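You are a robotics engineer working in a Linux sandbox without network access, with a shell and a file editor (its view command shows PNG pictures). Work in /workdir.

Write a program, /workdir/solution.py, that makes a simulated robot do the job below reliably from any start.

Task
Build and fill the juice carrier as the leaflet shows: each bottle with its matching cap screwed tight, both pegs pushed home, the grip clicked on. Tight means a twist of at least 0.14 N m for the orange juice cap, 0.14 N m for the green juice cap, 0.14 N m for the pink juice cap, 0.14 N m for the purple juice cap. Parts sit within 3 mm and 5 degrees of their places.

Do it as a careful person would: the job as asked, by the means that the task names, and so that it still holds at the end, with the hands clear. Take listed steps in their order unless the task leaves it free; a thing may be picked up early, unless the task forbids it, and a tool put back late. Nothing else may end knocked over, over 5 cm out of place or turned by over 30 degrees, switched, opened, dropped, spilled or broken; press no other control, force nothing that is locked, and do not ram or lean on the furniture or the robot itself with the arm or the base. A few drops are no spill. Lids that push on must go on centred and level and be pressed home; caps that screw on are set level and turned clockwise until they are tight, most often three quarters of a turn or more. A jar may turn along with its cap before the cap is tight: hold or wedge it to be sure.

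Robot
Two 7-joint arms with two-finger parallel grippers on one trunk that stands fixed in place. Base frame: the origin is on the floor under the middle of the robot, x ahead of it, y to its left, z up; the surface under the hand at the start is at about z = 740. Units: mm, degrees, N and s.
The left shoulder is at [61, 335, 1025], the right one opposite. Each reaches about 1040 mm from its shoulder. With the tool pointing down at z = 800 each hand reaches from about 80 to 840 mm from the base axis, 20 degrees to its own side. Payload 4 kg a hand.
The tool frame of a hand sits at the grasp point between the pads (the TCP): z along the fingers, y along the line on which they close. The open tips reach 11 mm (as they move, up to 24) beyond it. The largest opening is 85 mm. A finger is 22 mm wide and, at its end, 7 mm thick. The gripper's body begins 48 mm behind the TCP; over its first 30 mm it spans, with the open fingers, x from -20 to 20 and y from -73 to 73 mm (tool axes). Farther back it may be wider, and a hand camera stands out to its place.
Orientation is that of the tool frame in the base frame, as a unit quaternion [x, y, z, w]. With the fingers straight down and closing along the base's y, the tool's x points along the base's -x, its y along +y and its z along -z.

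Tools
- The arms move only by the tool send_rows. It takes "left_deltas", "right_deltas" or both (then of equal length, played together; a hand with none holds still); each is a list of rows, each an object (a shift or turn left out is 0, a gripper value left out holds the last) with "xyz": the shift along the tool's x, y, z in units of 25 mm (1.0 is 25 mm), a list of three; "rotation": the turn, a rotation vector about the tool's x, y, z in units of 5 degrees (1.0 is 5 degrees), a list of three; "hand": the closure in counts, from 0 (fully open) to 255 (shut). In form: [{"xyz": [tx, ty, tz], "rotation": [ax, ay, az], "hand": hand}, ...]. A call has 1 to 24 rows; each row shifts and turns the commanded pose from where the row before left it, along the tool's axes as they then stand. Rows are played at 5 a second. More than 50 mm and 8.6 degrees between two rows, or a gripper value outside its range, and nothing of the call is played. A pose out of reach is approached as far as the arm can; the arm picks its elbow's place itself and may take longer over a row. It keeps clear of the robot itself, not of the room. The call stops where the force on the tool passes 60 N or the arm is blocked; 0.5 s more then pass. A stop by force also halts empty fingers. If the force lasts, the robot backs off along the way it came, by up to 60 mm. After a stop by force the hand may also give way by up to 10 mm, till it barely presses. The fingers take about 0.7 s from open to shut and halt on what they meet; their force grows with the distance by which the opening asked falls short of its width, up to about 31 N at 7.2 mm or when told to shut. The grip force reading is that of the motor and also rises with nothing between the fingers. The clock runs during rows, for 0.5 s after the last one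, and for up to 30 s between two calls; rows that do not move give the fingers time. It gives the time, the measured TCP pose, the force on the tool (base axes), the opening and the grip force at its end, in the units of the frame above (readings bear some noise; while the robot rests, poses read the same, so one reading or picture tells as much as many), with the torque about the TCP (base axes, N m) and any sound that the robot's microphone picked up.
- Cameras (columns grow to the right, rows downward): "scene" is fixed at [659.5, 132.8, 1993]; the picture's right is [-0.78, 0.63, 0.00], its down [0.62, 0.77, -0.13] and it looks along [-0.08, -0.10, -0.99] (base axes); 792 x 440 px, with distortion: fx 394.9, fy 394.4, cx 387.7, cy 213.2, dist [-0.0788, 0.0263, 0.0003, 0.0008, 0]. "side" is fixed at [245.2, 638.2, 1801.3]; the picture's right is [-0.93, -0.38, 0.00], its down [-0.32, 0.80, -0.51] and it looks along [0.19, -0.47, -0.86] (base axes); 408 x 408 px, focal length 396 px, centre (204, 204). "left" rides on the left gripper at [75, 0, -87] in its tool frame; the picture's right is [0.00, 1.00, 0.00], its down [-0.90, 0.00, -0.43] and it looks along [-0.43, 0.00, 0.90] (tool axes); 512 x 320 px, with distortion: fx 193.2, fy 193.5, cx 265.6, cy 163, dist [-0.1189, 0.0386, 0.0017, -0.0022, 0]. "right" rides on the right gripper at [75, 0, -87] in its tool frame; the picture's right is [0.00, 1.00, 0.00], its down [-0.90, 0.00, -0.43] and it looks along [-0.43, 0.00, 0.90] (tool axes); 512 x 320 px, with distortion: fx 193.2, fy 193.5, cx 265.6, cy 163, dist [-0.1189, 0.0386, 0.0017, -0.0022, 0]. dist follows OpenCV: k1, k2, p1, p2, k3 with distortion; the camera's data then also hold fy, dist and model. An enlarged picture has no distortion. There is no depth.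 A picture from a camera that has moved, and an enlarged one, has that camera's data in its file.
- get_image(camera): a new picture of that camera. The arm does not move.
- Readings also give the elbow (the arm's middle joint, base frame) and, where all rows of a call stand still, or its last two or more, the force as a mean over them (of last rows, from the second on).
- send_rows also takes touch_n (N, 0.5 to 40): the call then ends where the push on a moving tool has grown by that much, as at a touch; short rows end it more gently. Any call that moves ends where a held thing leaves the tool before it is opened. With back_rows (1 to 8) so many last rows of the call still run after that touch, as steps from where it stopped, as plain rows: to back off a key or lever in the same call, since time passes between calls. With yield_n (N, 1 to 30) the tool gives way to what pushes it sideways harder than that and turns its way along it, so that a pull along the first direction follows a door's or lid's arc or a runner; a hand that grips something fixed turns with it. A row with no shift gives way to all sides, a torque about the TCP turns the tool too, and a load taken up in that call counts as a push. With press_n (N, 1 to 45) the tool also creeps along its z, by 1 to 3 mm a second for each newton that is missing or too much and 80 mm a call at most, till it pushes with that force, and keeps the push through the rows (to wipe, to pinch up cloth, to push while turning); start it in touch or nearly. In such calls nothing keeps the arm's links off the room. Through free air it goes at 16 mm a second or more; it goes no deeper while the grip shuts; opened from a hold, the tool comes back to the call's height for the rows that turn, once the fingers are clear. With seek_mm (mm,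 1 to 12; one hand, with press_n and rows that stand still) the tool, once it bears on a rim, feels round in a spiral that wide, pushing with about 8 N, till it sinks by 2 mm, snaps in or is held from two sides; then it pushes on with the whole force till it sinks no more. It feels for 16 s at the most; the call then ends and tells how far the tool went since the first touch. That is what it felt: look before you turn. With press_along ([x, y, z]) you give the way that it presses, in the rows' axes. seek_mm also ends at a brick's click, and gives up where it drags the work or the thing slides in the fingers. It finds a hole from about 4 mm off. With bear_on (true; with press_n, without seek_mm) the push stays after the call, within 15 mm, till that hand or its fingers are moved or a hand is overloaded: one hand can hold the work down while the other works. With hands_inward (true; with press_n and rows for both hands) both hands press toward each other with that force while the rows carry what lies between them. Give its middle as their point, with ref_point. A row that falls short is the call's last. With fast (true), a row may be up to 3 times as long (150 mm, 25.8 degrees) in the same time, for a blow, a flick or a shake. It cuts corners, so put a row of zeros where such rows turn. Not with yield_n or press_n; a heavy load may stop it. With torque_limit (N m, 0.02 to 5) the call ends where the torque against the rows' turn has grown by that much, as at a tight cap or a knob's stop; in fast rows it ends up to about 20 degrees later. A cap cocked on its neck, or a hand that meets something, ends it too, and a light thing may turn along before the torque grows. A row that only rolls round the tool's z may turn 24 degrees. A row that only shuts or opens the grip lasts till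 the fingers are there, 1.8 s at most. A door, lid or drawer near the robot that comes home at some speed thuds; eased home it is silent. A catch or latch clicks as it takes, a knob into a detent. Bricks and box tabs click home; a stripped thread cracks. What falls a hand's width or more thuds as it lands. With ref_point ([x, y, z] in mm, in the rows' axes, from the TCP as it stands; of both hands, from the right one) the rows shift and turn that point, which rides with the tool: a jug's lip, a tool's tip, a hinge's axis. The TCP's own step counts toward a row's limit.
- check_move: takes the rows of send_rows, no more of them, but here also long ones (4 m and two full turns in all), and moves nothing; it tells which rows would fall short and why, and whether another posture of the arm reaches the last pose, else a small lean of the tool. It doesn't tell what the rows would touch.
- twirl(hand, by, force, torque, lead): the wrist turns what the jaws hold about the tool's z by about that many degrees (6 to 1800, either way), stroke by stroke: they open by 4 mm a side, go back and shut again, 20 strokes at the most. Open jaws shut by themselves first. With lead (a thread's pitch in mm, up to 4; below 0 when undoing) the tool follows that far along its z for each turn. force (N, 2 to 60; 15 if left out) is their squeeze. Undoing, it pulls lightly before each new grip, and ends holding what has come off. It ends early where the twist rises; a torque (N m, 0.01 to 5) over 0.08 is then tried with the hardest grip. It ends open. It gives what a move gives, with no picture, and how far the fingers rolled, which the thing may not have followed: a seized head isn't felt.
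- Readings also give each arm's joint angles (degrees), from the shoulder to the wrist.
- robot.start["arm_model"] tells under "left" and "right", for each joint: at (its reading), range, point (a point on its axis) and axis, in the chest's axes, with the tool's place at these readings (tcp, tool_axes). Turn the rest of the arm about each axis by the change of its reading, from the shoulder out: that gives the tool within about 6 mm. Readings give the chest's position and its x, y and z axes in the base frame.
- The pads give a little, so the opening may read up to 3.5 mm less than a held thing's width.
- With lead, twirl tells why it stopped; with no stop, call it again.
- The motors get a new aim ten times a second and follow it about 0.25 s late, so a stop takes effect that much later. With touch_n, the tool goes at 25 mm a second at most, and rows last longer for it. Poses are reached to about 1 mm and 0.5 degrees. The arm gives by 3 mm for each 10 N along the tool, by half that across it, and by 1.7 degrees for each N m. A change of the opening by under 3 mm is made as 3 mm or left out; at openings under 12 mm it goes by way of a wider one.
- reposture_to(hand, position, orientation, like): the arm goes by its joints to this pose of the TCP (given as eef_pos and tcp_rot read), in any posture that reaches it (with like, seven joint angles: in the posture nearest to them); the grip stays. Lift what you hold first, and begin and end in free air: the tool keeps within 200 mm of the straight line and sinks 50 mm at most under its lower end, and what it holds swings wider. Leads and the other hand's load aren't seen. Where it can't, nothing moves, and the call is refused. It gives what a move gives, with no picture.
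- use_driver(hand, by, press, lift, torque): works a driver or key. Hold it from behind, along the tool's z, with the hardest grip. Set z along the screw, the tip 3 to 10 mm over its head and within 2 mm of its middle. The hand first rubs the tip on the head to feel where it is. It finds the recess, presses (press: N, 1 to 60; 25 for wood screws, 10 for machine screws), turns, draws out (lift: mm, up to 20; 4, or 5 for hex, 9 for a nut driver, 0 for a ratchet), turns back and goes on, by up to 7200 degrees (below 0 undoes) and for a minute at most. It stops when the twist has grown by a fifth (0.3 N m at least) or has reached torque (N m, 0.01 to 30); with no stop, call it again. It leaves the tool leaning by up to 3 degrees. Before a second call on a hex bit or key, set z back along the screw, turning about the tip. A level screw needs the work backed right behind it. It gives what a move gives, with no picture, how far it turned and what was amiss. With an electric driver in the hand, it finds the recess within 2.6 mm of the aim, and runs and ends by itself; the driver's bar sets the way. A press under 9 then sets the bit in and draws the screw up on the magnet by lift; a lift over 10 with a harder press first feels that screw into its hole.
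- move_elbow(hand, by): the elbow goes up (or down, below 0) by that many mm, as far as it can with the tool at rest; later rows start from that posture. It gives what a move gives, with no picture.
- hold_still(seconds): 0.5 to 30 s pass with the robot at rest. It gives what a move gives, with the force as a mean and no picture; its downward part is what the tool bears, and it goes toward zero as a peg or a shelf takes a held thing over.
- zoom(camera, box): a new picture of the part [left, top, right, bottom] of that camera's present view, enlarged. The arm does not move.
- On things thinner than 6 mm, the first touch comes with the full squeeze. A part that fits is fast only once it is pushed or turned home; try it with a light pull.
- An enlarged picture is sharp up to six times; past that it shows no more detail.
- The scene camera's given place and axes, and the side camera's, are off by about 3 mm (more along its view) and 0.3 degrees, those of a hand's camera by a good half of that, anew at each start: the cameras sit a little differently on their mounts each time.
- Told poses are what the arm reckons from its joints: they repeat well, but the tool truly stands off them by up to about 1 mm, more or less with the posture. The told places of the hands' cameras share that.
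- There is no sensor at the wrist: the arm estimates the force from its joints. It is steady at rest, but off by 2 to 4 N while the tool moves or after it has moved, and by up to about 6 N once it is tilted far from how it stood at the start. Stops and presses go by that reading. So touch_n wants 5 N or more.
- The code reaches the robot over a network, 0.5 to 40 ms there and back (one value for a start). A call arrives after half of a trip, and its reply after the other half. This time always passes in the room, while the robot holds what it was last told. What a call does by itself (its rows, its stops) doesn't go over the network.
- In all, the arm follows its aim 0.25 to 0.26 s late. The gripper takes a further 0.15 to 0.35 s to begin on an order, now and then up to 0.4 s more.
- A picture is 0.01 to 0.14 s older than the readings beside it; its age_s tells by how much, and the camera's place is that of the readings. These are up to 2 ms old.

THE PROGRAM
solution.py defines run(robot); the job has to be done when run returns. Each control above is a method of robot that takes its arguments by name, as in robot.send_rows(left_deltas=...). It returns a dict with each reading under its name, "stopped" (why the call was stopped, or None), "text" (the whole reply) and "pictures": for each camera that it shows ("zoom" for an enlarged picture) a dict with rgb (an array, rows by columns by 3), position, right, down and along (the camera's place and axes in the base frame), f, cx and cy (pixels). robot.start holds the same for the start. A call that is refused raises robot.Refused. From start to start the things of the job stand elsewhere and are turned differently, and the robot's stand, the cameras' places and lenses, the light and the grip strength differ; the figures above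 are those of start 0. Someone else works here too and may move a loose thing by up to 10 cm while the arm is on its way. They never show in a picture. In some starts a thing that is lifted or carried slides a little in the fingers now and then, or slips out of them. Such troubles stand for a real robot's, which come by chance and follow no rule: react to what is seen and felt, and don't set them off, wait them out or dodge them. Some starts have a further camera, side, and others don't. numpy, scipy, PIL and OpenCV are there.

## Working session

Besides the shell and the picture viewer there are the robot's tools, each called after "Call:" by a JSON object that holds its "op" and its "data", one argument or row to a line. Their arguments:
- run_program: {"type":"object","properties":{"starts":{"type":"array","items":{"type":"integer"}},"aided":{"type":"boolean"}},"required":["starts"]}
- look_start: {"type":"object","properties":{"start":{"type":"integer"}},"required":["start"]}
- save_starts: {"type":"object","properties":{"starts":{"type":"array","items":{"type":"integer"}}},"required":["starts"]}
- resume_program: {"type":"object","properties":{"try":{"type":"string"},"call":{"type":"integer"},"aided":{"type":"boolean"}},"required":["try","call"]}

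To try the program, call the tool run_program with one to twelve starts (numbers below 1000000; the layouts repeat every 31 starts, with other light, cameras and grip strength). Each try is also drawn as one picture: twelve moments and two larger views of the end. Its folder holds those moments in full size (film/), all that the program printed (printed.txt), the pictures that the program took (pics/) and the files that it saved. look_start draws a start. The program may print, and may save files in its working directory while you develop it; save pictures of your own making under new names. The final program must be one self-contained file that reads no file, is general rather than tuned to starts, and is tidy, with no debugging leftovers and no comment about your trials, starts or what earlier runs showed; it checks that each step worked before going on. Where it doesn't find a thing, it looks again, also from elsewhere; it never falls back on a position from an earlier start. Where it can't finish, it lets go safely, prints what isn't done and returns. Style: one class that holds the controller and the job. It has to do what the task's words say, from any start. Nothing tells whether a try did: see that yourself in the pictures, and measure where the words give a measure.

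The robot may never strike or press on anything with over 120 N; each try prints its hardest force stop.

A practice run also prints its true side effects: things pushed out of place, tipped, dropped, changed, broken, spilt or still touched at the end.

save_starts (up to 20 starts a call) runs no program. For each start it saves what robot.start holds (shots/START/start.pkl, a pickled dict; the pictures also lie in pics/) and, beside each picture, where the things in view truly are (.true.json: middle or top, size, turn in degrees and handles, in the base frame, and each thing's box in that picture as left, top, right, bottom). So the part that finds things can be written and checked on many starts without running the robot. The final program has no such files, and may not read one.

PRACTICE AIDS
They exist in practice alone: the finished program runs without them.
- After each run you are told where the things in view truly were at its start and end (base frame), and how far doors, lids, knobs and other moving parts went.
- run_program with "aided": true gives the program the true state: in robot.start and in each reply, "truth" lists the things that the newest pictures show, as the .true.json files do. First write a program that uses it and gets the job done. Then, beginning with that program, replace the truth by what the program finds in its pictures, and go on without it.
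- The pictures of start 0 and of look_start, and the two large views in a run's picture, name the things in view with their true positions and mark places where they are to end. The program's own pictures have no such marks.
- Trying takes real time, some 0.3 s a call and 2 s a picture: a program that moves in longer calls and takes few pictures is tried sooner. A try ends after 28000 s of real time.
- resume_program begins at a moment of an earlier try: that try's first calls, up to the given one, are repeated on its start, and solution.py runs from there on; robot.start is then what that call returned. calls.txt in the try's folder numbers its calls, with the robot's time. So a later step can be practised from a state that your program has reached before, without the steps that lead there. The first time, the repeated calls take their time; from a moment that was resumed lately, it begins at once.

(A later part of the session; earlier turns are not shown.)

```bash
cd /workdir && sed -n 266,450p src/e_job.py
```

```text
        return self.follow(hand, poses, touch_n=8)

    def feed(self, hand, goal, mouths):
        """Lowers the held part into its seat, circling at the heights of the mouths and wherever it catches."""
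        name, mouths, catches = self.held[hand][0], list(mouths), 0
        while catches < 3:
            if mouths:
                start = goal @ frame((mouths.pop(0) + 2) * Z)
                free = self.pose(name)[2, 3] < start[2, 3] + 8 or self.lower(hand, start) < 2
                free = free and self.ease_in(hand, start, min(7, start[2, 3] - goal[2, 3]), 1 + 0.6 * catches)
            else:
                free = self.lower(hand, goal @ frame(-1 * Z)) < 4
                if free:
                    return True
            if not free:
                catches += 1
                mouths.insert(0, self.pose(name)[2, 3] - goal[2, 3] + 3)
        return False

    def misfit(self, hand, name, seat):
        """Looks at a part in the carrier and notes its pose. Returns that pose relative to its seat."""
        views = [self.picture(hand, self.corners("base", name), 5)]
        self.observe("base", views, 3, 2)
        self.things[name] = self.pose("base") @ seat
        if norm(place_of(self.aim[OTHER[hand]]) - place_of(self.pose(name))) < 400:
            views.append(self.side_view(OTHER[hand], "base", name))
        result = fit_twice(model_of(name), self.pose(name), views, (1.5, 1.5, 1.5, 1, 1, 2), (6, 3, 6, 2, 2, 4),
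                           others=self.bodies(name))
        result["share"] = paint_share(views[0], model_of(name), paint_of(name), result["pose"], self.bodies(name))
        self.seen(name, views, result)
        if result["support"] < 0.25 or result["share"] < 0.12:
            self.lose(name)
            raise Setback(f"the {name} is not in the carrier")
        self.things[name] = result["pose"]
        return inv(self.pose("base") @ seat) @ result["pose"]

    def confirm(self, hand, name, seat):
        """Counts a part as built if it is seen to sit in its seat."""
        error = self.misfit(hand, name, seat)
        if norm(place_of(error)) > 5 or norm(rotvec_of(error)) > 6:
            raise Setback(f"the {name} does not sit right")
        self.things[name] = self.pose("base") @ seat
        self.built.append(name)

    # -------------------------------------------------------------- fallen parts

    def resting(self, name, pose):
        """The part turned like that pose, on the table over the origin."""
        pose = frame(-place_of(pose)) @ pose
        return frame((self.table - apply(pose, model_of(name)["corners"])[:, 2].min()) * Z) @ pose

    def pinches_for(self, name, *poses):
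        """The holds in which the hand comes from above when the part has any of these poses."""
        return [hold for hold in pinches(kind_of(name)) if all(from_above(pose, hold, self.table) for pose in poses)]

    def way_to_rest(self, name, rest, later):
        """Cost, hand, grasp, goal and start of the best way to lay a fallen part down in that way on a free place.

        The place is one from which the part can well be turned on, into one of the later rests.
        """
        goals = [place @ frame(-self.table * Z) @ rest for place in self.free_places(name)]
        holds = [(extra + hold["cost"], inv(rest) @ pose @ hold["pose"], hold) for extra, other in later
                 for pose in same_poses(name, rest) for hold in self.pinches_for(name, other, pose)]
        holds = [{**hold, "cost": cost, "pose": tool, "pick": tool} for cost, tool, hold in sorted(holds, key=rank)]
        costs = [self.choose(name, goal, [goal], holds[:40])[0] for goal in goals]
        goals = [goal for goal, cost in zip(goals, costs) if cost <= min(costs) + 6]
        options = [(*self.choose(name, pose, goals, self.pinches_for(name, rest, pose)), pose)
                   for pose in same_poses(name, self.pose(name))]
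        return min(options, key=rank)

    def turn_up(self, name):
        """Stands a fallen part upright, with one hand or from hand to hand; or else lays it down so that it can be."""
        pose, upright = self.pose(name), [(0, frame(self.table * Z))]
        sides = [(25, self.resting(name, turn(rotvec))) for rotvec in SIDE_TURNS.get(kind_of(name), [])]
        options = []
        for rests, later in ((upright, []), (sides, upright), ([(50, self.resting(name, pose))], upright + sides),
                             ([(100, self.resting(name, pose))], [])):
            for extra, rest in rests:
                if all(option[0] > extra for option in options):
                    cost, *way = self.way_to_rest(name, rest, later)
                    options.append((cost + extra, *way))
        if name in RACK_SLOTS:
            holds = [hold for hold in self.pinches_for(name, pose)
                     if hold["width"] > 6 and partners(name, hold["pose"], hold["width"])]
            cost, hand, hold, _ = self.choose(name, pose, [pose], holds)
            options.append((cost / 2 + 15, hand, hold, None, pose))
        cost, hand, hold, goal, self.things[name] = min(options, key=rank)
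        if cost == np.inf:
            self.make_room(name)
        elif goal is not None:
            self.relocate(name, hand, hold, goal)
        else:
            self.take(hand, name, hold)
            self.hand_over(hand)
            self.put_aside(OTHER[hand])

    def meeting(self, giver):
        """The pose in the air at which the other hand can best take over the held board, and its hold."""
        (name, held), taker = self.held[giver], OTHER[giver]
        points, options = self.obstacles(name)[::2], []
        for hold in partners(name, inv(held), round(self.gap(giver))):
            level = swing(-inv(held)[:3, 2] - hold["pose"][:3, 2], Z) @ frame(-model_of(name)["middle"])
            for x, y, height, yaw in itertools.product((380, 480), (-120, 0, 120), (90, 170, 260), range(0, 360, 20)):
                pose = frame((x, y, self.table + height), yaw) @ level
                tools = {giver: pose @ inv(held), taker: pose @ hold["pose"]}
                cost = sum(strain(hand, tool @ frame(-back * Z)) for hand, tool in tools.items() for back in (0, 85))
                options.append((cost + hold["cost"] + height / 50, tools, pose, hold))
        for cost, tools, pose, hold in sorted(options, key=rank):
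            if cost < np.inf and arms_apart(tools) > 200 and all(
                    self.clearance(tools[hand], 60, points, self.held[hand]) > 25 for hand in SIDE):
                return pose, hold
        raise Setback(f"there is no room to hand over the {name}")

    def hand_over(self, giver):
        name, taker = self.held[giver][0], OTHER[giver]
        pose, hold = self.meeting(giver)
        self.carry(giver, pose)
        self.prepare(taker, pose @ hold["pose"])
        self.travel(taker, pose @ hold["pose"] @ frame(-85 * Z), 85)
        self.check_load(giver, [self.picture(hand, self.corners(name), 15) for hand in SIDE])
        self.grip(taker, name, hold)
        self.held[giver] = None
        self.set_gap(giver, self.gap(giver) + 16)
        self.slide(giver, self.aim[giver] @ frame(-70 * Z), 20)
        self.park(giver)

    # -------------------------------------------------------------- the steps of the leaflet

    def working_place(self):
        """A place for the base that both hands reach well, and the loose things that are in the way there."""
        room = np.array([[(-92, -88, 0), (92, 88, 40)], [(-100, -135, 60), (100, 135, 300)]], float)
        bodies = {name: apply(pose, model_of(name)["skin"][::3]) for name, pose in self.things.items()
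                  if name != "base"}
        options = []
        for x, y in itertools.product(range(400, 541, 20), range(-100, 61, 20)):
            spot = frame((x, y, self.table), 105)
            free = {name: box_distance(apply(inv(spot), points), room) for name, points in bodies.items()}
            blocking = [name for name in free if free[name] < 3]
            cost = norm((x - 450, 1.5 * y)) + 4 * max(0, 20 - min(v for v in free.values() if v >= 3))
            cost += sum(1e4 if name in ("leaflet", "rack", *self.racked) else 110 for name in blocking)
            options.append((cost, spot, blocking))
        return min(options, key=rank)[1:]

    def place_base(self, name):
        """Brings the base within reach of both hands, with its peg holes to the left and right."""
        if self.scene_error is None:
            before = self.pose(name)
            hand = "left" if before[1, 3] > 0 else "right"
            self.inspect(hand, name, upright_tool(hand, place_of(before) + 190 * Z), 8, 3)
            self.scene_error = frame((place_of(self.pose(name)) - place_of(before)) * (1, 1, 0))
            self.things.update({other: self.scene_error @ pose for other, pose in self.things.items() if other != name})
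        spot, blocking = self.working_place()
        for other in blocking:
            self.relocate(other, *self.way_from(other, spot)[1:])
            self.survey(name)
        error = inv(spot) @ self.pose(name)
        if norm(place_of(error)) > 8 or abs(wrap(yaw_of(error), 180)) > 6:
            hand, *move = self.choose(name, self.pose(name), [spot, spot @ frame(yaw=180)], GRASPS[name])[1:]
            self.relocate(name, hand, *move)
        for hand in sorted(SIDE, key=lambda hand: abs(self.aim[hand][1, 3])):
            self.calibrate(hand)

    def insert(self, name, seats, mouths, aside, slant=0.0):
        """Takes a part and lowers it into one of the seats in the base.

        It is lined up that far aside of the seat. With a slant it goes in foot outward, along the outer walls.
        """
        hand, hold, goal = self.plan(name, self.seats(name, *seats), mouths[0] + 8)
        seat = inv(self.pose("base")) @ goal
        outward = np.sign(place_of(seat) + 1)
        chute = moved(seat, frame(place_of(seat)), slant * np.r_[0.75 * outward, np.cross(outward, Z)])
        above = chute @ frame((mouths[0] + 8) * Z)
        if is_level(goal @ hold["pose"]):
            self.inspect(hand, "base", upright_tool(hand, place_of(self.pose("base")) + 200 * Z))
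        self.take(hand, name, hold)
        for _ in range(3):
            self.line_up(hand, ["base"], frame(aside * outward) @ above, seat)
            self.carry(hand, self.pose("base") @ above)
            if self.feed(hand, self.pose("base") @ chute, mouths):
                break
            self.slide(hand, self.pose("base") @ above @ inv(self.held[hand][1]), 15)
        else:
            raise Setback(f"the {name} does not go in")
        if slant:
            self.slide(hand, self.aim[hand] @ self.held[hand][1] @ inv(chute) @ seat @ inv(self.held[hand][1]), 3)
```

```bash
cd /workdir && sed -n 1,330p src/d_arm.py
```

```text
# ------------------------------------------------------------------ the arms

def tool_pose(numbers):
    """The tool's pose from six numbers: its place, its lean from straight down (two) and its twist."""
    return frame(numbers[:3]) @ turn((*numbers[3:5], 0)) @ frame(yaw=numbers[5]) @ DOWN


def arm_vector(hand, pose):
    return place_of(pose) - WRIST * pose[:3, 2] - SHOULDER * (1, SIDE[hand], 1)


def is_level(pose):
    return pose[2, 2] > -0.3


def posture(hand, pose):
    """The seven joint angles that reach the pose with the elbow at its highest."""
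    mirror = np.array([1, SIDE[hand], 1])
    x, y, z = arm_vector(hand, pose) * mirror
    span = np.clip(norm((x, y, z)), UPPER_ARM - FOREARM + 1, UPPER_ARM + FOREARM - 1)
    bend = np.arccos((span ** 2 - UPPER_ARM ** 2 - FOREARM ** 2) / (2 * UPPER_ARM * FOREARM))
    lean = np.arctan2(np.hypot(x, y), z) - np.arctan2(FOREARM * np.sin(bend), UPPER_ARM + FOREARM * np.cos(bend))
    heading, lean, bend = np.degrees([np.arctan2(y, x), lean, bend])
    forearm = frame(yaw=heading) @ turn((lean + bend) * Y)
    r = forearm[:3, :3].T @ (pose[:3, :3] * np.outer(mirror, mirror))
    sign = -1 if is_level(pose) else 1
    wrist = np.degrees([np.arctan2(sign * r[1, 2], sign * r[0, 2]), sign * np.arccos(np.clip(r[2, 2], -1, 1)),
                        np.arctan2(-sign * r[2, 1], sign * r[2, 0])])
    return np.r_[-heading, lean, 0, bend, wrist]


def tool_numbers(hand, pose):
    """The inverse of tool_pose, with the twist inside the range of that hand's last joint."""
    lean = unit(np.cross(-Z, pose[:3, 2])) * np.degrees(np.arccos(np.clip(-pose[2, 2], -1, 1)))
    joints = posture(hand, pose)
    near = SIDE[hand] * (180 - joints[0] - joints[6] + joints[4] * np.cos(np.radians(joints[1] + joints[3])))
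    return np.r_[place_of(pose), lean[:2], near + wrap(yaw_of(turn(-lean) @ pose @ DOWN) - near)]


def strain(hand, pose):
    """Zero for a comfortable pose, infinite for one out of reach."""
    arm, joints = arm_vector(hand, pose), posture(hand, pose)
    span, ahead = norm(arm), np.inf if is_level(pose) else arm[0] + max(0, SIDE[hand] * arm[1])
    heading, sway, bend, twist = np.abs(joints[[0, 4, 5, 6]] - (0, 0, 0, EASY_TWIST))
    if not ARM_SPAN[0] - 1 < span < ARM_SPAN[1] + 1 or heading > 90 or sway > 135 or bend > 113 or twist > 150:
        return np.inf
    excess = np.array([span - 680, 320 - span, 170 - ahead, heading - 65, 12 - joints[1], sway - 90, bend - 100,
                       25 - bend, twist - 90])
    return ((excess.clip(0) / (30, 30, 20, 8, 10, 20, 8, 10, 35)) ** 2).sum()


def within_reach(hand, pose, roomy=False):
    """The pose, shifted level as far as is needed; if roomy, also so that the elbow stays ahead of the shoulder."""
    arm = arm_vector(hand, pose)
    level = np.sqrt(max(np.clip(norm(arm), ARM_SPAN[0], ARM_SPAN[1]) ** 2 - arm[2] ** 2, 0))
    under_elbow = FOREARM ** 2 - (0.98 * UPPER_ARM - arm[2]) ** 2
    if roomy and under_elbow > 0:
        level = max(level, 0.2 * UPPER_ARM + np.sqrt(under_elbow))
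    return frame(unit(arm * (1, 1, 0)) * (level - norm(arm[:2]))) @ pose


def upright_tool(hand, place, twist=0.0):
    """The tool pointing down at that place, turned by so much from the middle of its range."""
    x, y, _ = np.asarray(place) - SHOULDER * (1, SIDE[hand], 1)
    return tool_pose([*place, 0, 0, np.degrees(np.arctan2(y, x)) + SIDE[hand] * (180 - EASY_TWIST + twist)])


def poses_between(hand, start, end, step=45.0):
    a, b = tool_numbers(hand, start), tool_numbers(hand, end)
    n = int(max(norm((b - a)[:3]) / step, (norm((b - a)[3:5]) + abs(b[5] - a[5])) / 8)) + 1
    return [tool_pose(a + (b - a) * (k + 1) / n) for k in range(n)]


def rows_along(start, poses):
    steps = [inv(a) @ b for a, b in zip([start, *poses], poses)]
    return [{"xyz": (place_of(s) / 25).tolist(), "rotation": (rotvec_of(s) / 5).tolist()} for s in steps]


def closure(gap):
    return int(np.clip(round((85.1 - gap) * 3), 0, 255))


@functools.cache
def gripper_body(gap, boxes=None):
    """The gripper, or its first so many boxes, as a body that hides things and stands in the way."""
    grown = gripper_boxes(gap)[:boxes] + np.outer((-1.5, 1.5), X + Z)
    return shape(*[box(*bounds.T) for bounds in grown], spacing=5.0)


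def arm_line(hand, pose):
    """Points along the middle of the arm, from the elbow to the gripper."""
    heading, lean = posture(hand, pose)[:2]
    elbow = frame(SHOULDER, -heading) @ turn(lean * Y) @ frame(UPPER_ARM * Z)
    joints = [place_of(elbow) * (1, SIDE[hand], 1), apply(pose, -WRIST * Z), apply(pose, -170 * Z)]
    return np.vstack([np.linspace(a, b, 6) for a, b in zip(joints, joints[1:])])


def arms_apart(poses):
    return cKDTree(arm_line("left", poses["left"])).query(arm_line("right", poses["right"]))[0].min()


def from_above(pose, hold, table):
    """Whether the hand comes from above and stays over the table in that hold on a thing with that pose."""
    tool = pose @ hold["pose"]
    return tool[2, 2] < -0.49 and lowest_point(tool, hold["width"]) > table + 0.4


def partners(name, tool, gap):
    """The holds in which a hand can take over a board from the other one, whose tool has that pose on it."""
    points = skins([(gripper_body(gap + 16), tool)])[::3]
    return [{**hold, "opening": 26} for hold in GRASPS[kind_of(name)] if hold["cost"] < 0.5
            and abs(hold["pose"][:3, 2] @ tool[:3, 2]) < 0.3
            and box_distance(apply(inv(hold["pose"]), points), gripper_boxes(26)) > 8]


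# ------------------------------------------------------------------ the controller

Setback = RuntimeError         # an attempt has failed, and may be made again


class CarrierJob:
    """Controls both arms and does the job."""

    def __init__(self, robot):
        self.robot = robot
        self.reading = dict(robot.start)
        self.table = TABLE
        self.things = {name: frame((0, y, 12)) for name, y in RACK_SLOTS.items()}
        self.things["rack"] = frame()                      # pose of each thing that was found and is not in a hand
        self.racked = list(RACK_SLOTS)                     # the boards that stand in the rack
        self.built = []                                    # the parts that are in the carrier
        self.astray = {}                                   # parts that may have fallen, with where they last were
        self.held = {hand: None for hand in SIDE}          # name and pose in the tool frame
        self.grip_gap = {hand: 0.0 for hand in SIDE}       # the opening at the last grip
        self.origin = None                                 # where the held thing stood
        self.finished = []                                 # the steps done that do not add a part
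        self.sounds, self.rng = [], np.random.default_rng(0)
        self.scene_error, self.tiles, self.last_tones = None, {}, None
        self.aim = {hand: self.tool(hand) for hand in SIDE}
        self.aim_checks = {hand: 1 for hand in SIDE}
        self.at_work = sorted(SIDE, key=lambda hand: SIDE[hand] * self.aim[hand][1, 3])
        self.lens = {camera: as_camera(picture) for camera, picture in robot.start["pictures"].items()}
        self.mount = {hand: inv(self.tool(hand)) @ self.lens[hand]["pose"] for hand in SIDE}
        self.mount_error = {hand: None for hand in SIDE}

    # -------------------------------------------------------------- readings and plain moves

    def call(self, control, **arguments):
        reply = getattr(self.robot, control)(**arguments)
        self.reading.update(reply)
        self.sounds += [line for line in reply["text"].splitlines() if line.startswith("heard")]
        return reply

    def tool(self, hand):
        pose = frame(self.reading[f"{hand}_eef_pos"])
        pose[:3, :3] = Rotation.from_quat(self.reading[f"{hand}_tcp_rot"]).as_matrix()
        return pose

    def gap(self, hand):
        return self.reading[f"{hand}_finger_gap"]

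    def force(self, hand):
        return np.array(self.reading[f"{hand}_wrist_force"], float)

    def reset_aim(self, hand):
        self.aim[hand], self.aim_checks[hand] = self.tool(hand), 1

    def follow(self, hand, poses, gap=None, **options):
        """Moves through the poses. Returns whether the hand got to the last one."""
        for first in range(0, len(poses), 24):
            part = poses[first:first + 24]
            rows = rows_along(self.aim[hand], part)
            if gap is not None:
                rows[0]["hand"] = closure(gap)
            reply = self.call("send_rows", **{f"{hand}_deltas": rows}, **options)
            self.aim[hand] = part[-1]
            ended = reply["stopped"] or (first + 24 < len(poses) and "out of reach" in reply["text"])
            if ended:
                self.reset_aim(hand)
            self.check_hold(hand)
            if ended:
                return False
        error = inv(self.aim[hand]) @ self.tool(hand)
        if norm(place_of(error)) > 4 or norm(rotvec_of(error)) > 2:
            self.reset_aim(hand)
            return False
        if not options and norm(place_of(error)) < 1.5:
            # Rows start from the robot's own aim, which is only known as the mean of where the tool stops.
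            self.aim_checks[hand] += 1
            share = 1 / min(self.aim_checks[hand], 8)
            self.aim[hand] = self.aim[hand] @ frame(share * place_of(error)) @ turn(share * rotvec_of(error))
        return True

    def check_hold(self, hand):
        if self.held[hand] and self.gap(hand) < self.grip_gap[hand] - 3:
            name = self.held[hand][0]
            self.lose(name)
            raise Setback(f"the {name} slipped out of the fingers")

    def slide(self, hand, goal, step=45.0, **options):
        """A straight move that ends at rest."""
        return self.follow(hand, poses_between(hand, self.aim[hand], goal, step) + [goal], **options)

    def slide_both(self, goals, step):
        rows = {f"{hand}_deltas": rows_along(self.aim[hand], poses_between(hand, self.aim[hand], goals[hand], step))
                for hand in SIDE}
        count = max(map(len, rows.values()))
        reply = self.call("send_rows", **{key: some + [{}] * (count - len(some)) for key, some in rows.items()})
        self.aim.update({hand: self.tool(hand) for hand in SIDE} if reply["stopped"] else goals)
        return not reply["stopped"]

    def set_gap(self, hand, gap):
        self.call("send_rows", **{f"{hand}_deltas": [{"hand": closure(gap)}]})

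    # -------------------------------------------------------------- the room

    def pose(self, name):
        for hand, load in self.held.items():
            if load and load[0] == name:
                return self.tool(hand) @ load[1]
        return self.things[name]

    def group(self, name):
        """The things that move as one with the named one."""
        if name == "base":
            return ["base", *self.built]
        return ["rack", *self.racked] if name in ("rack", *self.racked) else [name]

    def note(self, name, pose):
        """Notes where a thing is. What stands in the base, or with it in the rack, goes along."""
        change = pose @ inv(self.things.setdefault(name, pose))
        for other in self.group(name):
            self.things[other] = change @ self.things[other]

    def loads(self):
        return [load[0] for load in self.held.values() if load]

    def is_known(self, name):
        return name in self.things and self.things[name][2, 3] > self.table - 50

    def has_fallen(self, name):
        return self.is_loose(name) and kind_of(name) in PINCH_LINES and self.pose(name)[2, 2] < 0.994

    def is_loose(self, name):
        return name in self.things and name not in ("base", *self.racked, *self.built)

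    def lose(self, name):
        """Notes that a thing is no longer known to be where it was."""
        if name != "base":
            self.astray[name] = self.pose(name)
        self.things.pop(name, None)
        self.built = [other for other in self.built if other != name]
        self.held = {hand: None if load and load[0] == name else load for hand, load in self.held.items()}

    def doubt(self, name):
        """Has a loose thing searched for anew, as it may have been knocked over."""
        if self.is_loose(name):
            self.lose(name)

    def bodies(self, *skipped):
        """Model and pose of everything in the room and in the hands, but for the named things."""
        return [(model_of(name), self.pose(name)) for name in (*self.things, *self.loads()) if name not in skipped]

    def gripper(self, hand):
        return gripper_body(round(self.gap(hand))), self.tool(hand)

    def obstacles(self, *skipped):
        return skins(self.bodies(*skipped))

    def clearance(self, tool, gap, points, load=None):
        """Free distance round the gripper, and round what it holds, at that pose."""
        local = apply(inv(tool), points)
        near = (np.abs(local[:, 0] - 24) < 110) & (np.abs(local[:, 1]) < 105) & (local[:, 2] < 56)
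        result = min(30, lowest_point(tool, gap) - self.table + 8, box_distance(local[near], gripper_boxes(gap)))
        if load:
            model, pose = model_of(load[0]), tool @ load[1]
            result = min(result, box_distance(apply(inv(pose), points), model["bounds"][None]),
                         apply(pose, model["corners"])[:, 2].min() - self.table + 8)
        return result

    def crowding(self, tool, width, opening, points):
        """The cost of coming to that pose with the fingers so far open, and of closing them to the width."""
        free = min(self.clearance(tool @ frame(-back * Z), opening, points) for back in (0, 20, 45, 85))
        return np.inf if free < 0.5 or lowest_point(tool, width) < self.table - 0.5 else 6 * max(0, 1 - free / 8) ** 2

    def route(self, hand, goal, gap):
        """A way to the goal that suits the arm and keeps clear of everything. A load is kept low."""
        start, load = self.aim[hand], self.held[hand]
        points = np.vstack([self.obstacles(load and load[0])[::3], skins([self.gripper(OTHER[hand])])])
        ends = [(self.clearance(pose, gap, points, load), place_of(pose)) for pose in (start, goal)]
        way, floor = (place_of(goal) - place_of(start)) * (1, 1, 0), min(start[2, 3], goal[2, 3])
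        track = np.array([tool_numbers(hand, pose) for pose in poses_between(hand, start, goal, 30)[:-1]])
        if not len(track):
            return [goal, goal]
        arch = np.sin(np.linspace(0, np.pi, len(track) + 2))[1:-1, None]

        def lifted(pose, height):
            return within_reach(hand, frame((height - pose[2, 3]) * Z) @ pose, norm(way) > 250)

        def lowest(pose):
            margin = min(22, *[free - 2 + 0.3 * norm((place - place_of(pose))[:2]) for free, place in ends])
            heights = np.arange(floor if load else pose[2, 3], 1300, 15)
            return next((z for z in heights if self.clearance(lifted(pose, z), gap, points, load) >= margin), 1300)

        def option(bow, righting):
            """Cost and corners of a way that bows aside, and on which the tool's lean lessens by that share."""
            numbers = track + arch * (bow * np.r_[np.cross(Z, way), 0, 0, 0] - righting * track * (0, 0, 0, 1, 1, 0))
            poses = [tool_pose(row) for row in numbers]
            heights = np.array([start[2, 3], *[lowest(pose) for pose in poses], goal[2, 3]])
            heights[1:-1] = np.max([heights[:-2], heights[1:-1], heights[2:]], 0)
            heights = np.minimum(np.maximum.accumulate(heights), np.maximum.accumulate(heights[::-1])[::-1])[1:-1]
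            first, last = [within_reach(hand, frame(max(0, z - pose[2, 3]) * Z) @ pose)
                           for pose, z in ((start, heights[0]), (goal, heights[-1]))]
            corners = [first, first, *[lifted(pose, z) for pose, z in zip(poses, heights)], last, last, goal, goal]
            worst = min(30, max(strain(hand, pose) for pose in corners))
            cost = (heights.mean() - floor) * (1 if load else 0.2) + 5 * max(0, heights.max() - 1150)
            return cost + 25 * max(0, worst - 2), corners

        least, corners = np.inf, None
        bows = (0, 0.2, -0.2, 0.4, -0.4, 0.6, -0.6) if norm(way) > 150 else (0,)
        rightings = (0,) if is_level(start) or is_level(goal) else (0, 1)
        ways = [(60 * abs(bow) + 30 * righting, bow, righting) for bow in bows for righting in rightings]
        for extra, bow, righting in sorted(ways):
            cost, found = option(bow, righting) if extra < least else (np.inf, None)
            if cost + extra < least:
                least, corners = cost + extra, found
        return sum([poses_between(hand, a, b) for a, b in zip([start, *corners], corners)], [])
```

```bash
cd /workdir && sed -n 330,606p src/d_arm.py
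```

```text
    def travel(self, hand, goal, gap=None):
        """Goes to the goal round everything. Where the arm falls short, it tries once more from a fresh posture."""
        if hand not in self.at_work:
            self.at_work.append(hand)
        for fresh in (False, True):
            if fresh:
                self.unwind(hand)
            if self.follow(hand, self.route(hand, goal, max(self.gap(hand), gap or 0)), gap):
                return
            if self.reading["stopped"]:
                break
            if norm(place_of(goal - self.aim[hand])) < 12 and self.slide(hand, goal):
                return
            if is_level(goal):
                break
        raise Setback(f"the {hand} hand did not get to its goal")

    def reposture(self, hand, goal):
        """Goes by the joints to a pose in free air, or near it, and so ends with the elbow up and the wrist unwound."""
        for shift in ((0, 0, 0), (0, 0, 60), (0, 100, 0), (80, 0, 0), (-80, 60, 30), (0, 220, 60), (60, -100, 100)):
            near = within_reach(hand, frame(np.multiply(shift, (1, SIDE[hand], 1))) @ goal)
            try:
                self.call("reposture_to", hand=hand, like=posture(hand, near).tolist(),
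                          position=place_of(near).tolist(),
                          orientation=Rotation.from_matrix(near[:3, :3]).as_quat().tolist())
            except self.robot.Refused:
                continue
            self.reset_aim(hand)
            self.check_hold(hand)
            return
        raise Setback(f"the {hand} arm finds no way into another posture")

    def raised(self, hand, pose):
        return within_reach(hand, frame(((1140 if self.held[hand] else 1090) - pose[2, 3]) * Z) @ pose, True)

    def unwind(self, hand):
        """Rises into free air and ends there in an easy posture, with the tool pointing down."""
        self.slide(hand, self.raised(hand, self.aim[hand]))
        x, y, z = place_of(self.aim[hand])
        self.reposture(hand, self.raised(hand, upright_tool(hand, (max(x, 300), y, z))))

    def prepare(self, hand, goal):
        """Brings the arm into a posture from which plain moves lead to the goal."""
        joints, best = np.array(self.reading[f"{hand}_joint angles"]), posture(hand, self.tool(hand))
        if joints[1] < 0 or np.abs(joints - best).max() > 100 or is_level(self.aim[hand]):
            self.unwind(hand)
        if is_level(goal):
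            self.travel(hand, self.raised(hand, upright_tool(hand, place_of(goal) - 100 * goal[:3, 2])))
            self.reposture(hand, self.raised(hand, goal))

    def reach(self, hand, goal, gap=85):
        """Takes the empty hand to a pose, with the other one out of the way."""
        self.park(OTHER[hand])
        self.prepare(hand, goal)
        self.travel(hand, within_reach(hand, goal), gap)

    def park(self, hand):
        """Takes the hand out to its own side, out of the other's way and out of the pictures."""
        if hand in self.at_work:
            rest = upright_tool(hand, (260, 730 * SIDE[hand], 1000))
            self.prepare(hand, rest)
            self.travel(hand, rest, None if self.held[hand] else 85)
            self.at_work.remove(hand)

    def park_both(self):
        """The hand that came last leaves first. If it cannot, the other one goes first the next time."""
        self.at_work.reverse()
        for hand in list(self.at_work):
            self.park(hand)

    # -------------------------------------------------------------- looking

    def picture(self, camera, points=None, margin=12.0):
        """A new picture, enlarged to the points with that margin (mm) round them."""
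        lens = dict(self.lens[camera])
        if camera in SIDE:
            lens["pose"] = self.tool(camera) @ self.mount[camera]
        size = np.array(lens["rgb"].shape[1::-1])
        picture = None
        if points is not None:
            uv = project(lens, np.vstack([points + margin * d for d in np.r_[np.eye(3), -np.eye(3)]]))
            low, high = uv.min(0).clip(0, size), uv.max(0).clip(0, size)
            finest = lens["f"] / (3.2 * norm(points.mean(0) - place_of(lens["pose"])))
            half = size / 2 * max(((high - low) / size).max(), finest, 1 / 5)
            if half[0] < 0.45 * size[0]:
                middle = ((low + high) / 2).clip(half, size - half)
                corners = np.r_[middle - half, middle + half].round().astype(int).tolist()
                picture = self.call("zoom", camera=camera, box=corners)["pictures"]["zoom"]
        picture = picture or self.call("get_image", camera=camera)["pictures"][camera]
        if camera not in SIDE:
            return as_view(picture)
        tool, error = self.tool(camera), self.mount_error[camera]
        view = as_view(picture, np.eye(4) if error is None else tool @ error @ inv(tool))
        view["covers"] = [(gripper_body(round(self.gap(camera)), 16), tool), self.gripper(OTHER[camera])]
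        return view

    def vantage(self, hand, points, worth, subject=None, later=()):
        """The pose from which that hand's camera best sees the points. worth rates (0 to 1) the directions to it.

        The pose leaves room for the other hand to turn, where it is and at the later poses.
        """
        middle, other = points.mean(0), OTHER[hand]
        covers, busy = [*self.bodies(subject), self.gripper(other)], [self.aim[other], *later]
        swept = [(self.gripper(other)[0], pose @ frame(yaw=yaw)) for pose in busy for yaw in range(0, 360, 60)]
        obstacles, best = skins([*self.bodies(), *swept])[::3], (np.inf, None)
        tools = [frame(middle) @ sight for sight in SIGHTS]
        eyes = [place_of(tool @ self.mount[hand]) for tool in tools]
        costs = [strain(hand, tool) + 15 * (1 - worth(unit(eye - middle))) for tool, eye in zip(tools, eyes)]
        for cost, tool, eye in sorted(zip(costs, tools, eyes), key=rank):
            if cost >= best[0]:
                break
            way = poses_between(hand, self.aim[hand], tool)
            pairs = [(tool, pose) for pose in later] + [(pose, busy[0]) for pose in (frame(80 * Z) @ tool, *way[::-3])]
            if (all(arms_apart({hand: own, other: pose}) > 230 for own, pose in pairs)
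                    and self.clearance(tool, 85, obstacles) >= 25):
                cost += 15 * (1 - unhidden(points, eye, covers).mean()) + len(way) / 10
                best = min(best, (cost, tool), key=rank)
        return best[1]

    def overview(self):
        """A sharp view of the whole table, pieced together from enlarged pictures of the scene camera."""
        self.park_both()
        whole = self.picture("scene")
        size = np.array(whole["rgb"].shape[1::-1])
        tile = size * min(1, 1.25 * whole["f"] / (whole["pose"][2, 3] - self.table))
        uv = project(whole, box(np.arange(300, 1000, 25), np.arange(-680, 700, 25), (self.table, self.table + 80)))
        uv = uv[(uv > 0).all(1) & (uv < size).all(1)]
        low, high = np.minimum(uv.min(0), size - tile), np.maximum(uv.max(0) - tile, 0)
        counts = np.ceil((high - low).clip(0) / (0.92 * tile)).astype(int) + 1
        for corner in itertools.product(*[np.linspace(low[k], high[k], counts[k]) for k in (0, 1)]):
            inside = ((uv > corner) & (uv < corner + tile)).all(1)
            left, top, right, bottom = corners = np.r_[corner, corner + tile].astype(int).tolist()
            tones = whole["tones"][top:bottom, left:right]
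            if inside.any() and (corner not in self.tiles or norm(tones - self.tiles[corner][0], axis=2).max() > 0.2):
                picture = self.call("zoom", camera="scene", box=corners)["pictures"]["zoom"]
                self.tiles[corner] = tones.copy(), as_camera(picture)
        view = top_view([whole, *[view for _, view in self.tiles.values()]], (200, -800), (1250, 800), self.table, 1.25)
        return view if self.scene_error is None else {**view, "pose": self.scene_error @ view["pose"]}

    def find(self, view, name, least, anywhere=True):
        """Looks for a thing where it was, or anywhere in the picture. Returns whether it was found with that merit."""
        old, group = self.things.get(name), self.group(name)
        parts = [(model_of(other), paint_of(other), np.eye(4) if other == name else inv(old) @ self.things[other])
                 for other in group]
        rest = {**view, "vacant": view["vacant"].copy()}
        for other, pose in self.things.items():
            if other != name and sort_of(other) == sort_of(name):
                blank_out(rest, model_of(other), pose)
        pose, merit = settle(rest, parts, old, old, 8, 3) if self.is_known(name) else (None, -1)
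        if anywhere and (pose is None or (abs(old[2, 3] - self.table) < 4 and not self.has_fallen(name))):
            elsewhere = search(rest, parts, frame(self.table * Z), yaws_of(name if len(group) == 1 else "rack"))
            pose, merit = elsewhere if elsewhere[1] > merit + 0.1 else (pose, merit)
        self.found(name, view, pose, merit, anywhere)
        if merit < max(least, 0.45 if name == "grip" else 0):          # shadows have the grip's colour
            return False
        if old is not None:
            period = SYMMETRY[kind_of(name)]
            pose = about(place_of(pose), frame(yaw=period * round(yaw_of(old @ inv(pose)) / period))) @ pose
        if old is None or norm(place_of(pose) - place_of(old)) > 6 or norm(rotvec_of(inv(old) @ pose)) > 15:
            self.note(name, pose)
        for model, _, place in parts:
            blank_out(view, model, pose @ place)
        return True

    def survey(self, wanted):
        """Finds everything on the table anew, as things may have been moved. The wanted thing has to be found."""
        view = self.overview()
        changed = self.last_tones is not None and norm(view["tones"] - self.last_tones, axis=2) > 0.2
        self.last_tones = view["tones"]
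        names = [name for name in KIT if name not in (*self.built, *self.racked, *self.astray, *self.loads())]
        for name in [name for name in names if not self.find(view, name, 0.55, anywhere=False)]:
            self.find(view, name, 0.25)
        for name in ("base", "rack", *self.astray, wanted):
            if not self.is_known(name) and name not in self.loads():
                least = 0.55 if name in self.astray else 0.25
                if not (name in self.astray and self.hunt(name, view, changed) or self.find(view, name, least)):
                    self.look_around(name, least)
                self.astray.pop(name, None)

    def hunt(self, name, top, changed):
        """Searches for a part that may have fallen, however it lies. Returns whether it was found."""
        model, paint = model_of(name), paint_of(name)
        radius = norm(model["bounds"][1] - model["middle"])
        mass = cv2.GaussianBlur(paint_map(top, paint) * (top["vacant"] + changed) / 255, (0, 0), radius / 4)
        spots = []
        while len(spots) < 3 and mass.max() > 0.08:
            peak = cv2.minMaxLoc(mass)[3]
            cv2.circle(mass, peak, int(radius + 30), 0, -1)
            spots += filter(in_work_area, [point_under(top, peak, self.table + 20)])
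        spots.insert(1, np.r_[apply(self.astray[name], model["middle"])[:2], self.table + 40])
        for spot in spots:
            views = self.views_round(spot, radius + 45)
            for view, other in itertools.product(views, self.things):
                if paint_of(other) == paint:
                    blank_out(view, model_of(other), self.things[other])
            result = len(views) > 1 and locate(model, paint, views, spot, self.bodies(), self.table)
            self.hunted(name, views, spot, result)
            if result and result["merit"] > 0.08 * max(result["count"], 100):
                pose = rolled_right(model, views, result["pose"], self.bodies()) if name == "grip" else result["pose"]
                pose = at_rest(model, pose, self.table)
                if name.startswith("green slat") and not reads_upright(views, pose):
                    pose = pose @ about(model["middle"], turn(180 * X))
                self.things[name] = max(same_poses(name, pose), key=lambda pose: pose[2, 2])
                return True
        return False

    def views_round(self, spot, radius):
        """Pictures of a place from three sides, other ones each time, by the hand that is nearer to it."""
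        hand, views, rays = "left" if spot[1] > 0 else "right", [], []
        first = unit(np.r_[self.rng.uniform(-0.7, 0.7, 2), 1])

        def worth(ray):
            return np.prod(np.linalg.svd([*rays, ray])[1]) if rays else ray @ first

        self.park(OTHER[hand])
        for _ in range(3):
            tool = self.vantage(hand, spot + ring(radius / 2, 10), worth)
            if tool is not None:
                self.reach(hand, tool)
                views.append(self.picture(hand, spot[None], radius))
                rays.append(unit(place_of(views[-1]["pose"]) - spot))
        return views

    def look_around(self, name, least):
        """Searches for a thing that the scene camera does not show with the hands' cameras."""
        likely = "right" if kind_of(name) in ("cap", "bottle") else "left"
        for hand in (likely, OTHER[likely]):
            for x, y, twist in ((650, 330, 0), (450, 400, 90), (450, 150, -90), (650, 60, 0), (600, 560, 0)):
                self.reach(hand, upright_tool(hand, (x, y * SIDE[hand], 1030), twist))
                view = self.picture(hand)
                for model, pose in self.bodies(*self.group(name)) + view["covers"]:
                    blank_out(view, model, pose, 4)
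                if self.find(view, name, least):
                    return
        raise Setback(f"the {name} is nowhere to be seen")

    def corners(self, *names):
        return np.vstack([apply(self.pose(name), model_of(name)["corners"]) for name in names])

    def refine(self, name, views, shift, angle):
        """Fits a standing thing to pictures, up to about that shift and turn from where it is thought to be."""
        model, near = model_of(name), np.array([shift, shift, 0.7, 0.05, 0.05, angle])
        result = fit_twice(model, self.pose(name), views, near, near * (3, 3, 1, 1, 1, 2),
                           frame(apply(self.pose(name), model["middle"])), self.bodies(name))
        result["share"] = paint_share(views[0], model, paint_of(name), result["pose"], self.bodies(name))
        self.seen(name, views, result)
        return result

    def calibrate(self, hand):
        """Finds how the hand's camera sits on its mount, from views of the base from all round."""
        shots, self.mount_error[hand] = [], None
        for twist, height in ((-100, 170), (0, 215), (100, 170)):
            place = place_of(self.pose("base")) + height * Z
            self.reach(hand, upright_tool(hand, place, twist))
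            view = self.picture(hand, self.corners("base"))
            rough = self.refine("base", [view], 4, 2)
            result = fit(MODELS["base"], rough["pose"], [view], (1, 1, 1, 0.4, 0.4, 0.4), view["pose"])
            self.seen("base", [view], result)
            if result["support"] < 0.35:
                raise Setback("the base is not where it should be")
            shots.append((self.tool(hand), *result["matches"][0]))
        base, camera = self.pose("base"), frame(place_of(self.mount[hand]))

        def unpack(v):
            return moved(np.eye(4), camera, v[:6]), base @ frame(v[6:9], v[9])

        def residuals(v):
            error, pose = unpack(v)
            parts = [np.r_[v[:6], v[8]] / (2, 2, 2, 0.3, 0.3, 0.3, 1)]
            for tool, view, points, uv, normal, weight in shots:
                shown = project({**view, "pose": tool @ error @ inv(tool) @ view["pose"]}, apply(pose, points))
                parts.append(((shown - uv) * normal).sum(1) * np.sqrt(weight))
            return np.concatenate(parts)

        solution = least_squares(residuals, np.zeros(10))
        self.mount_error[hand], self.things["base"] = unpack(solution.x)
```

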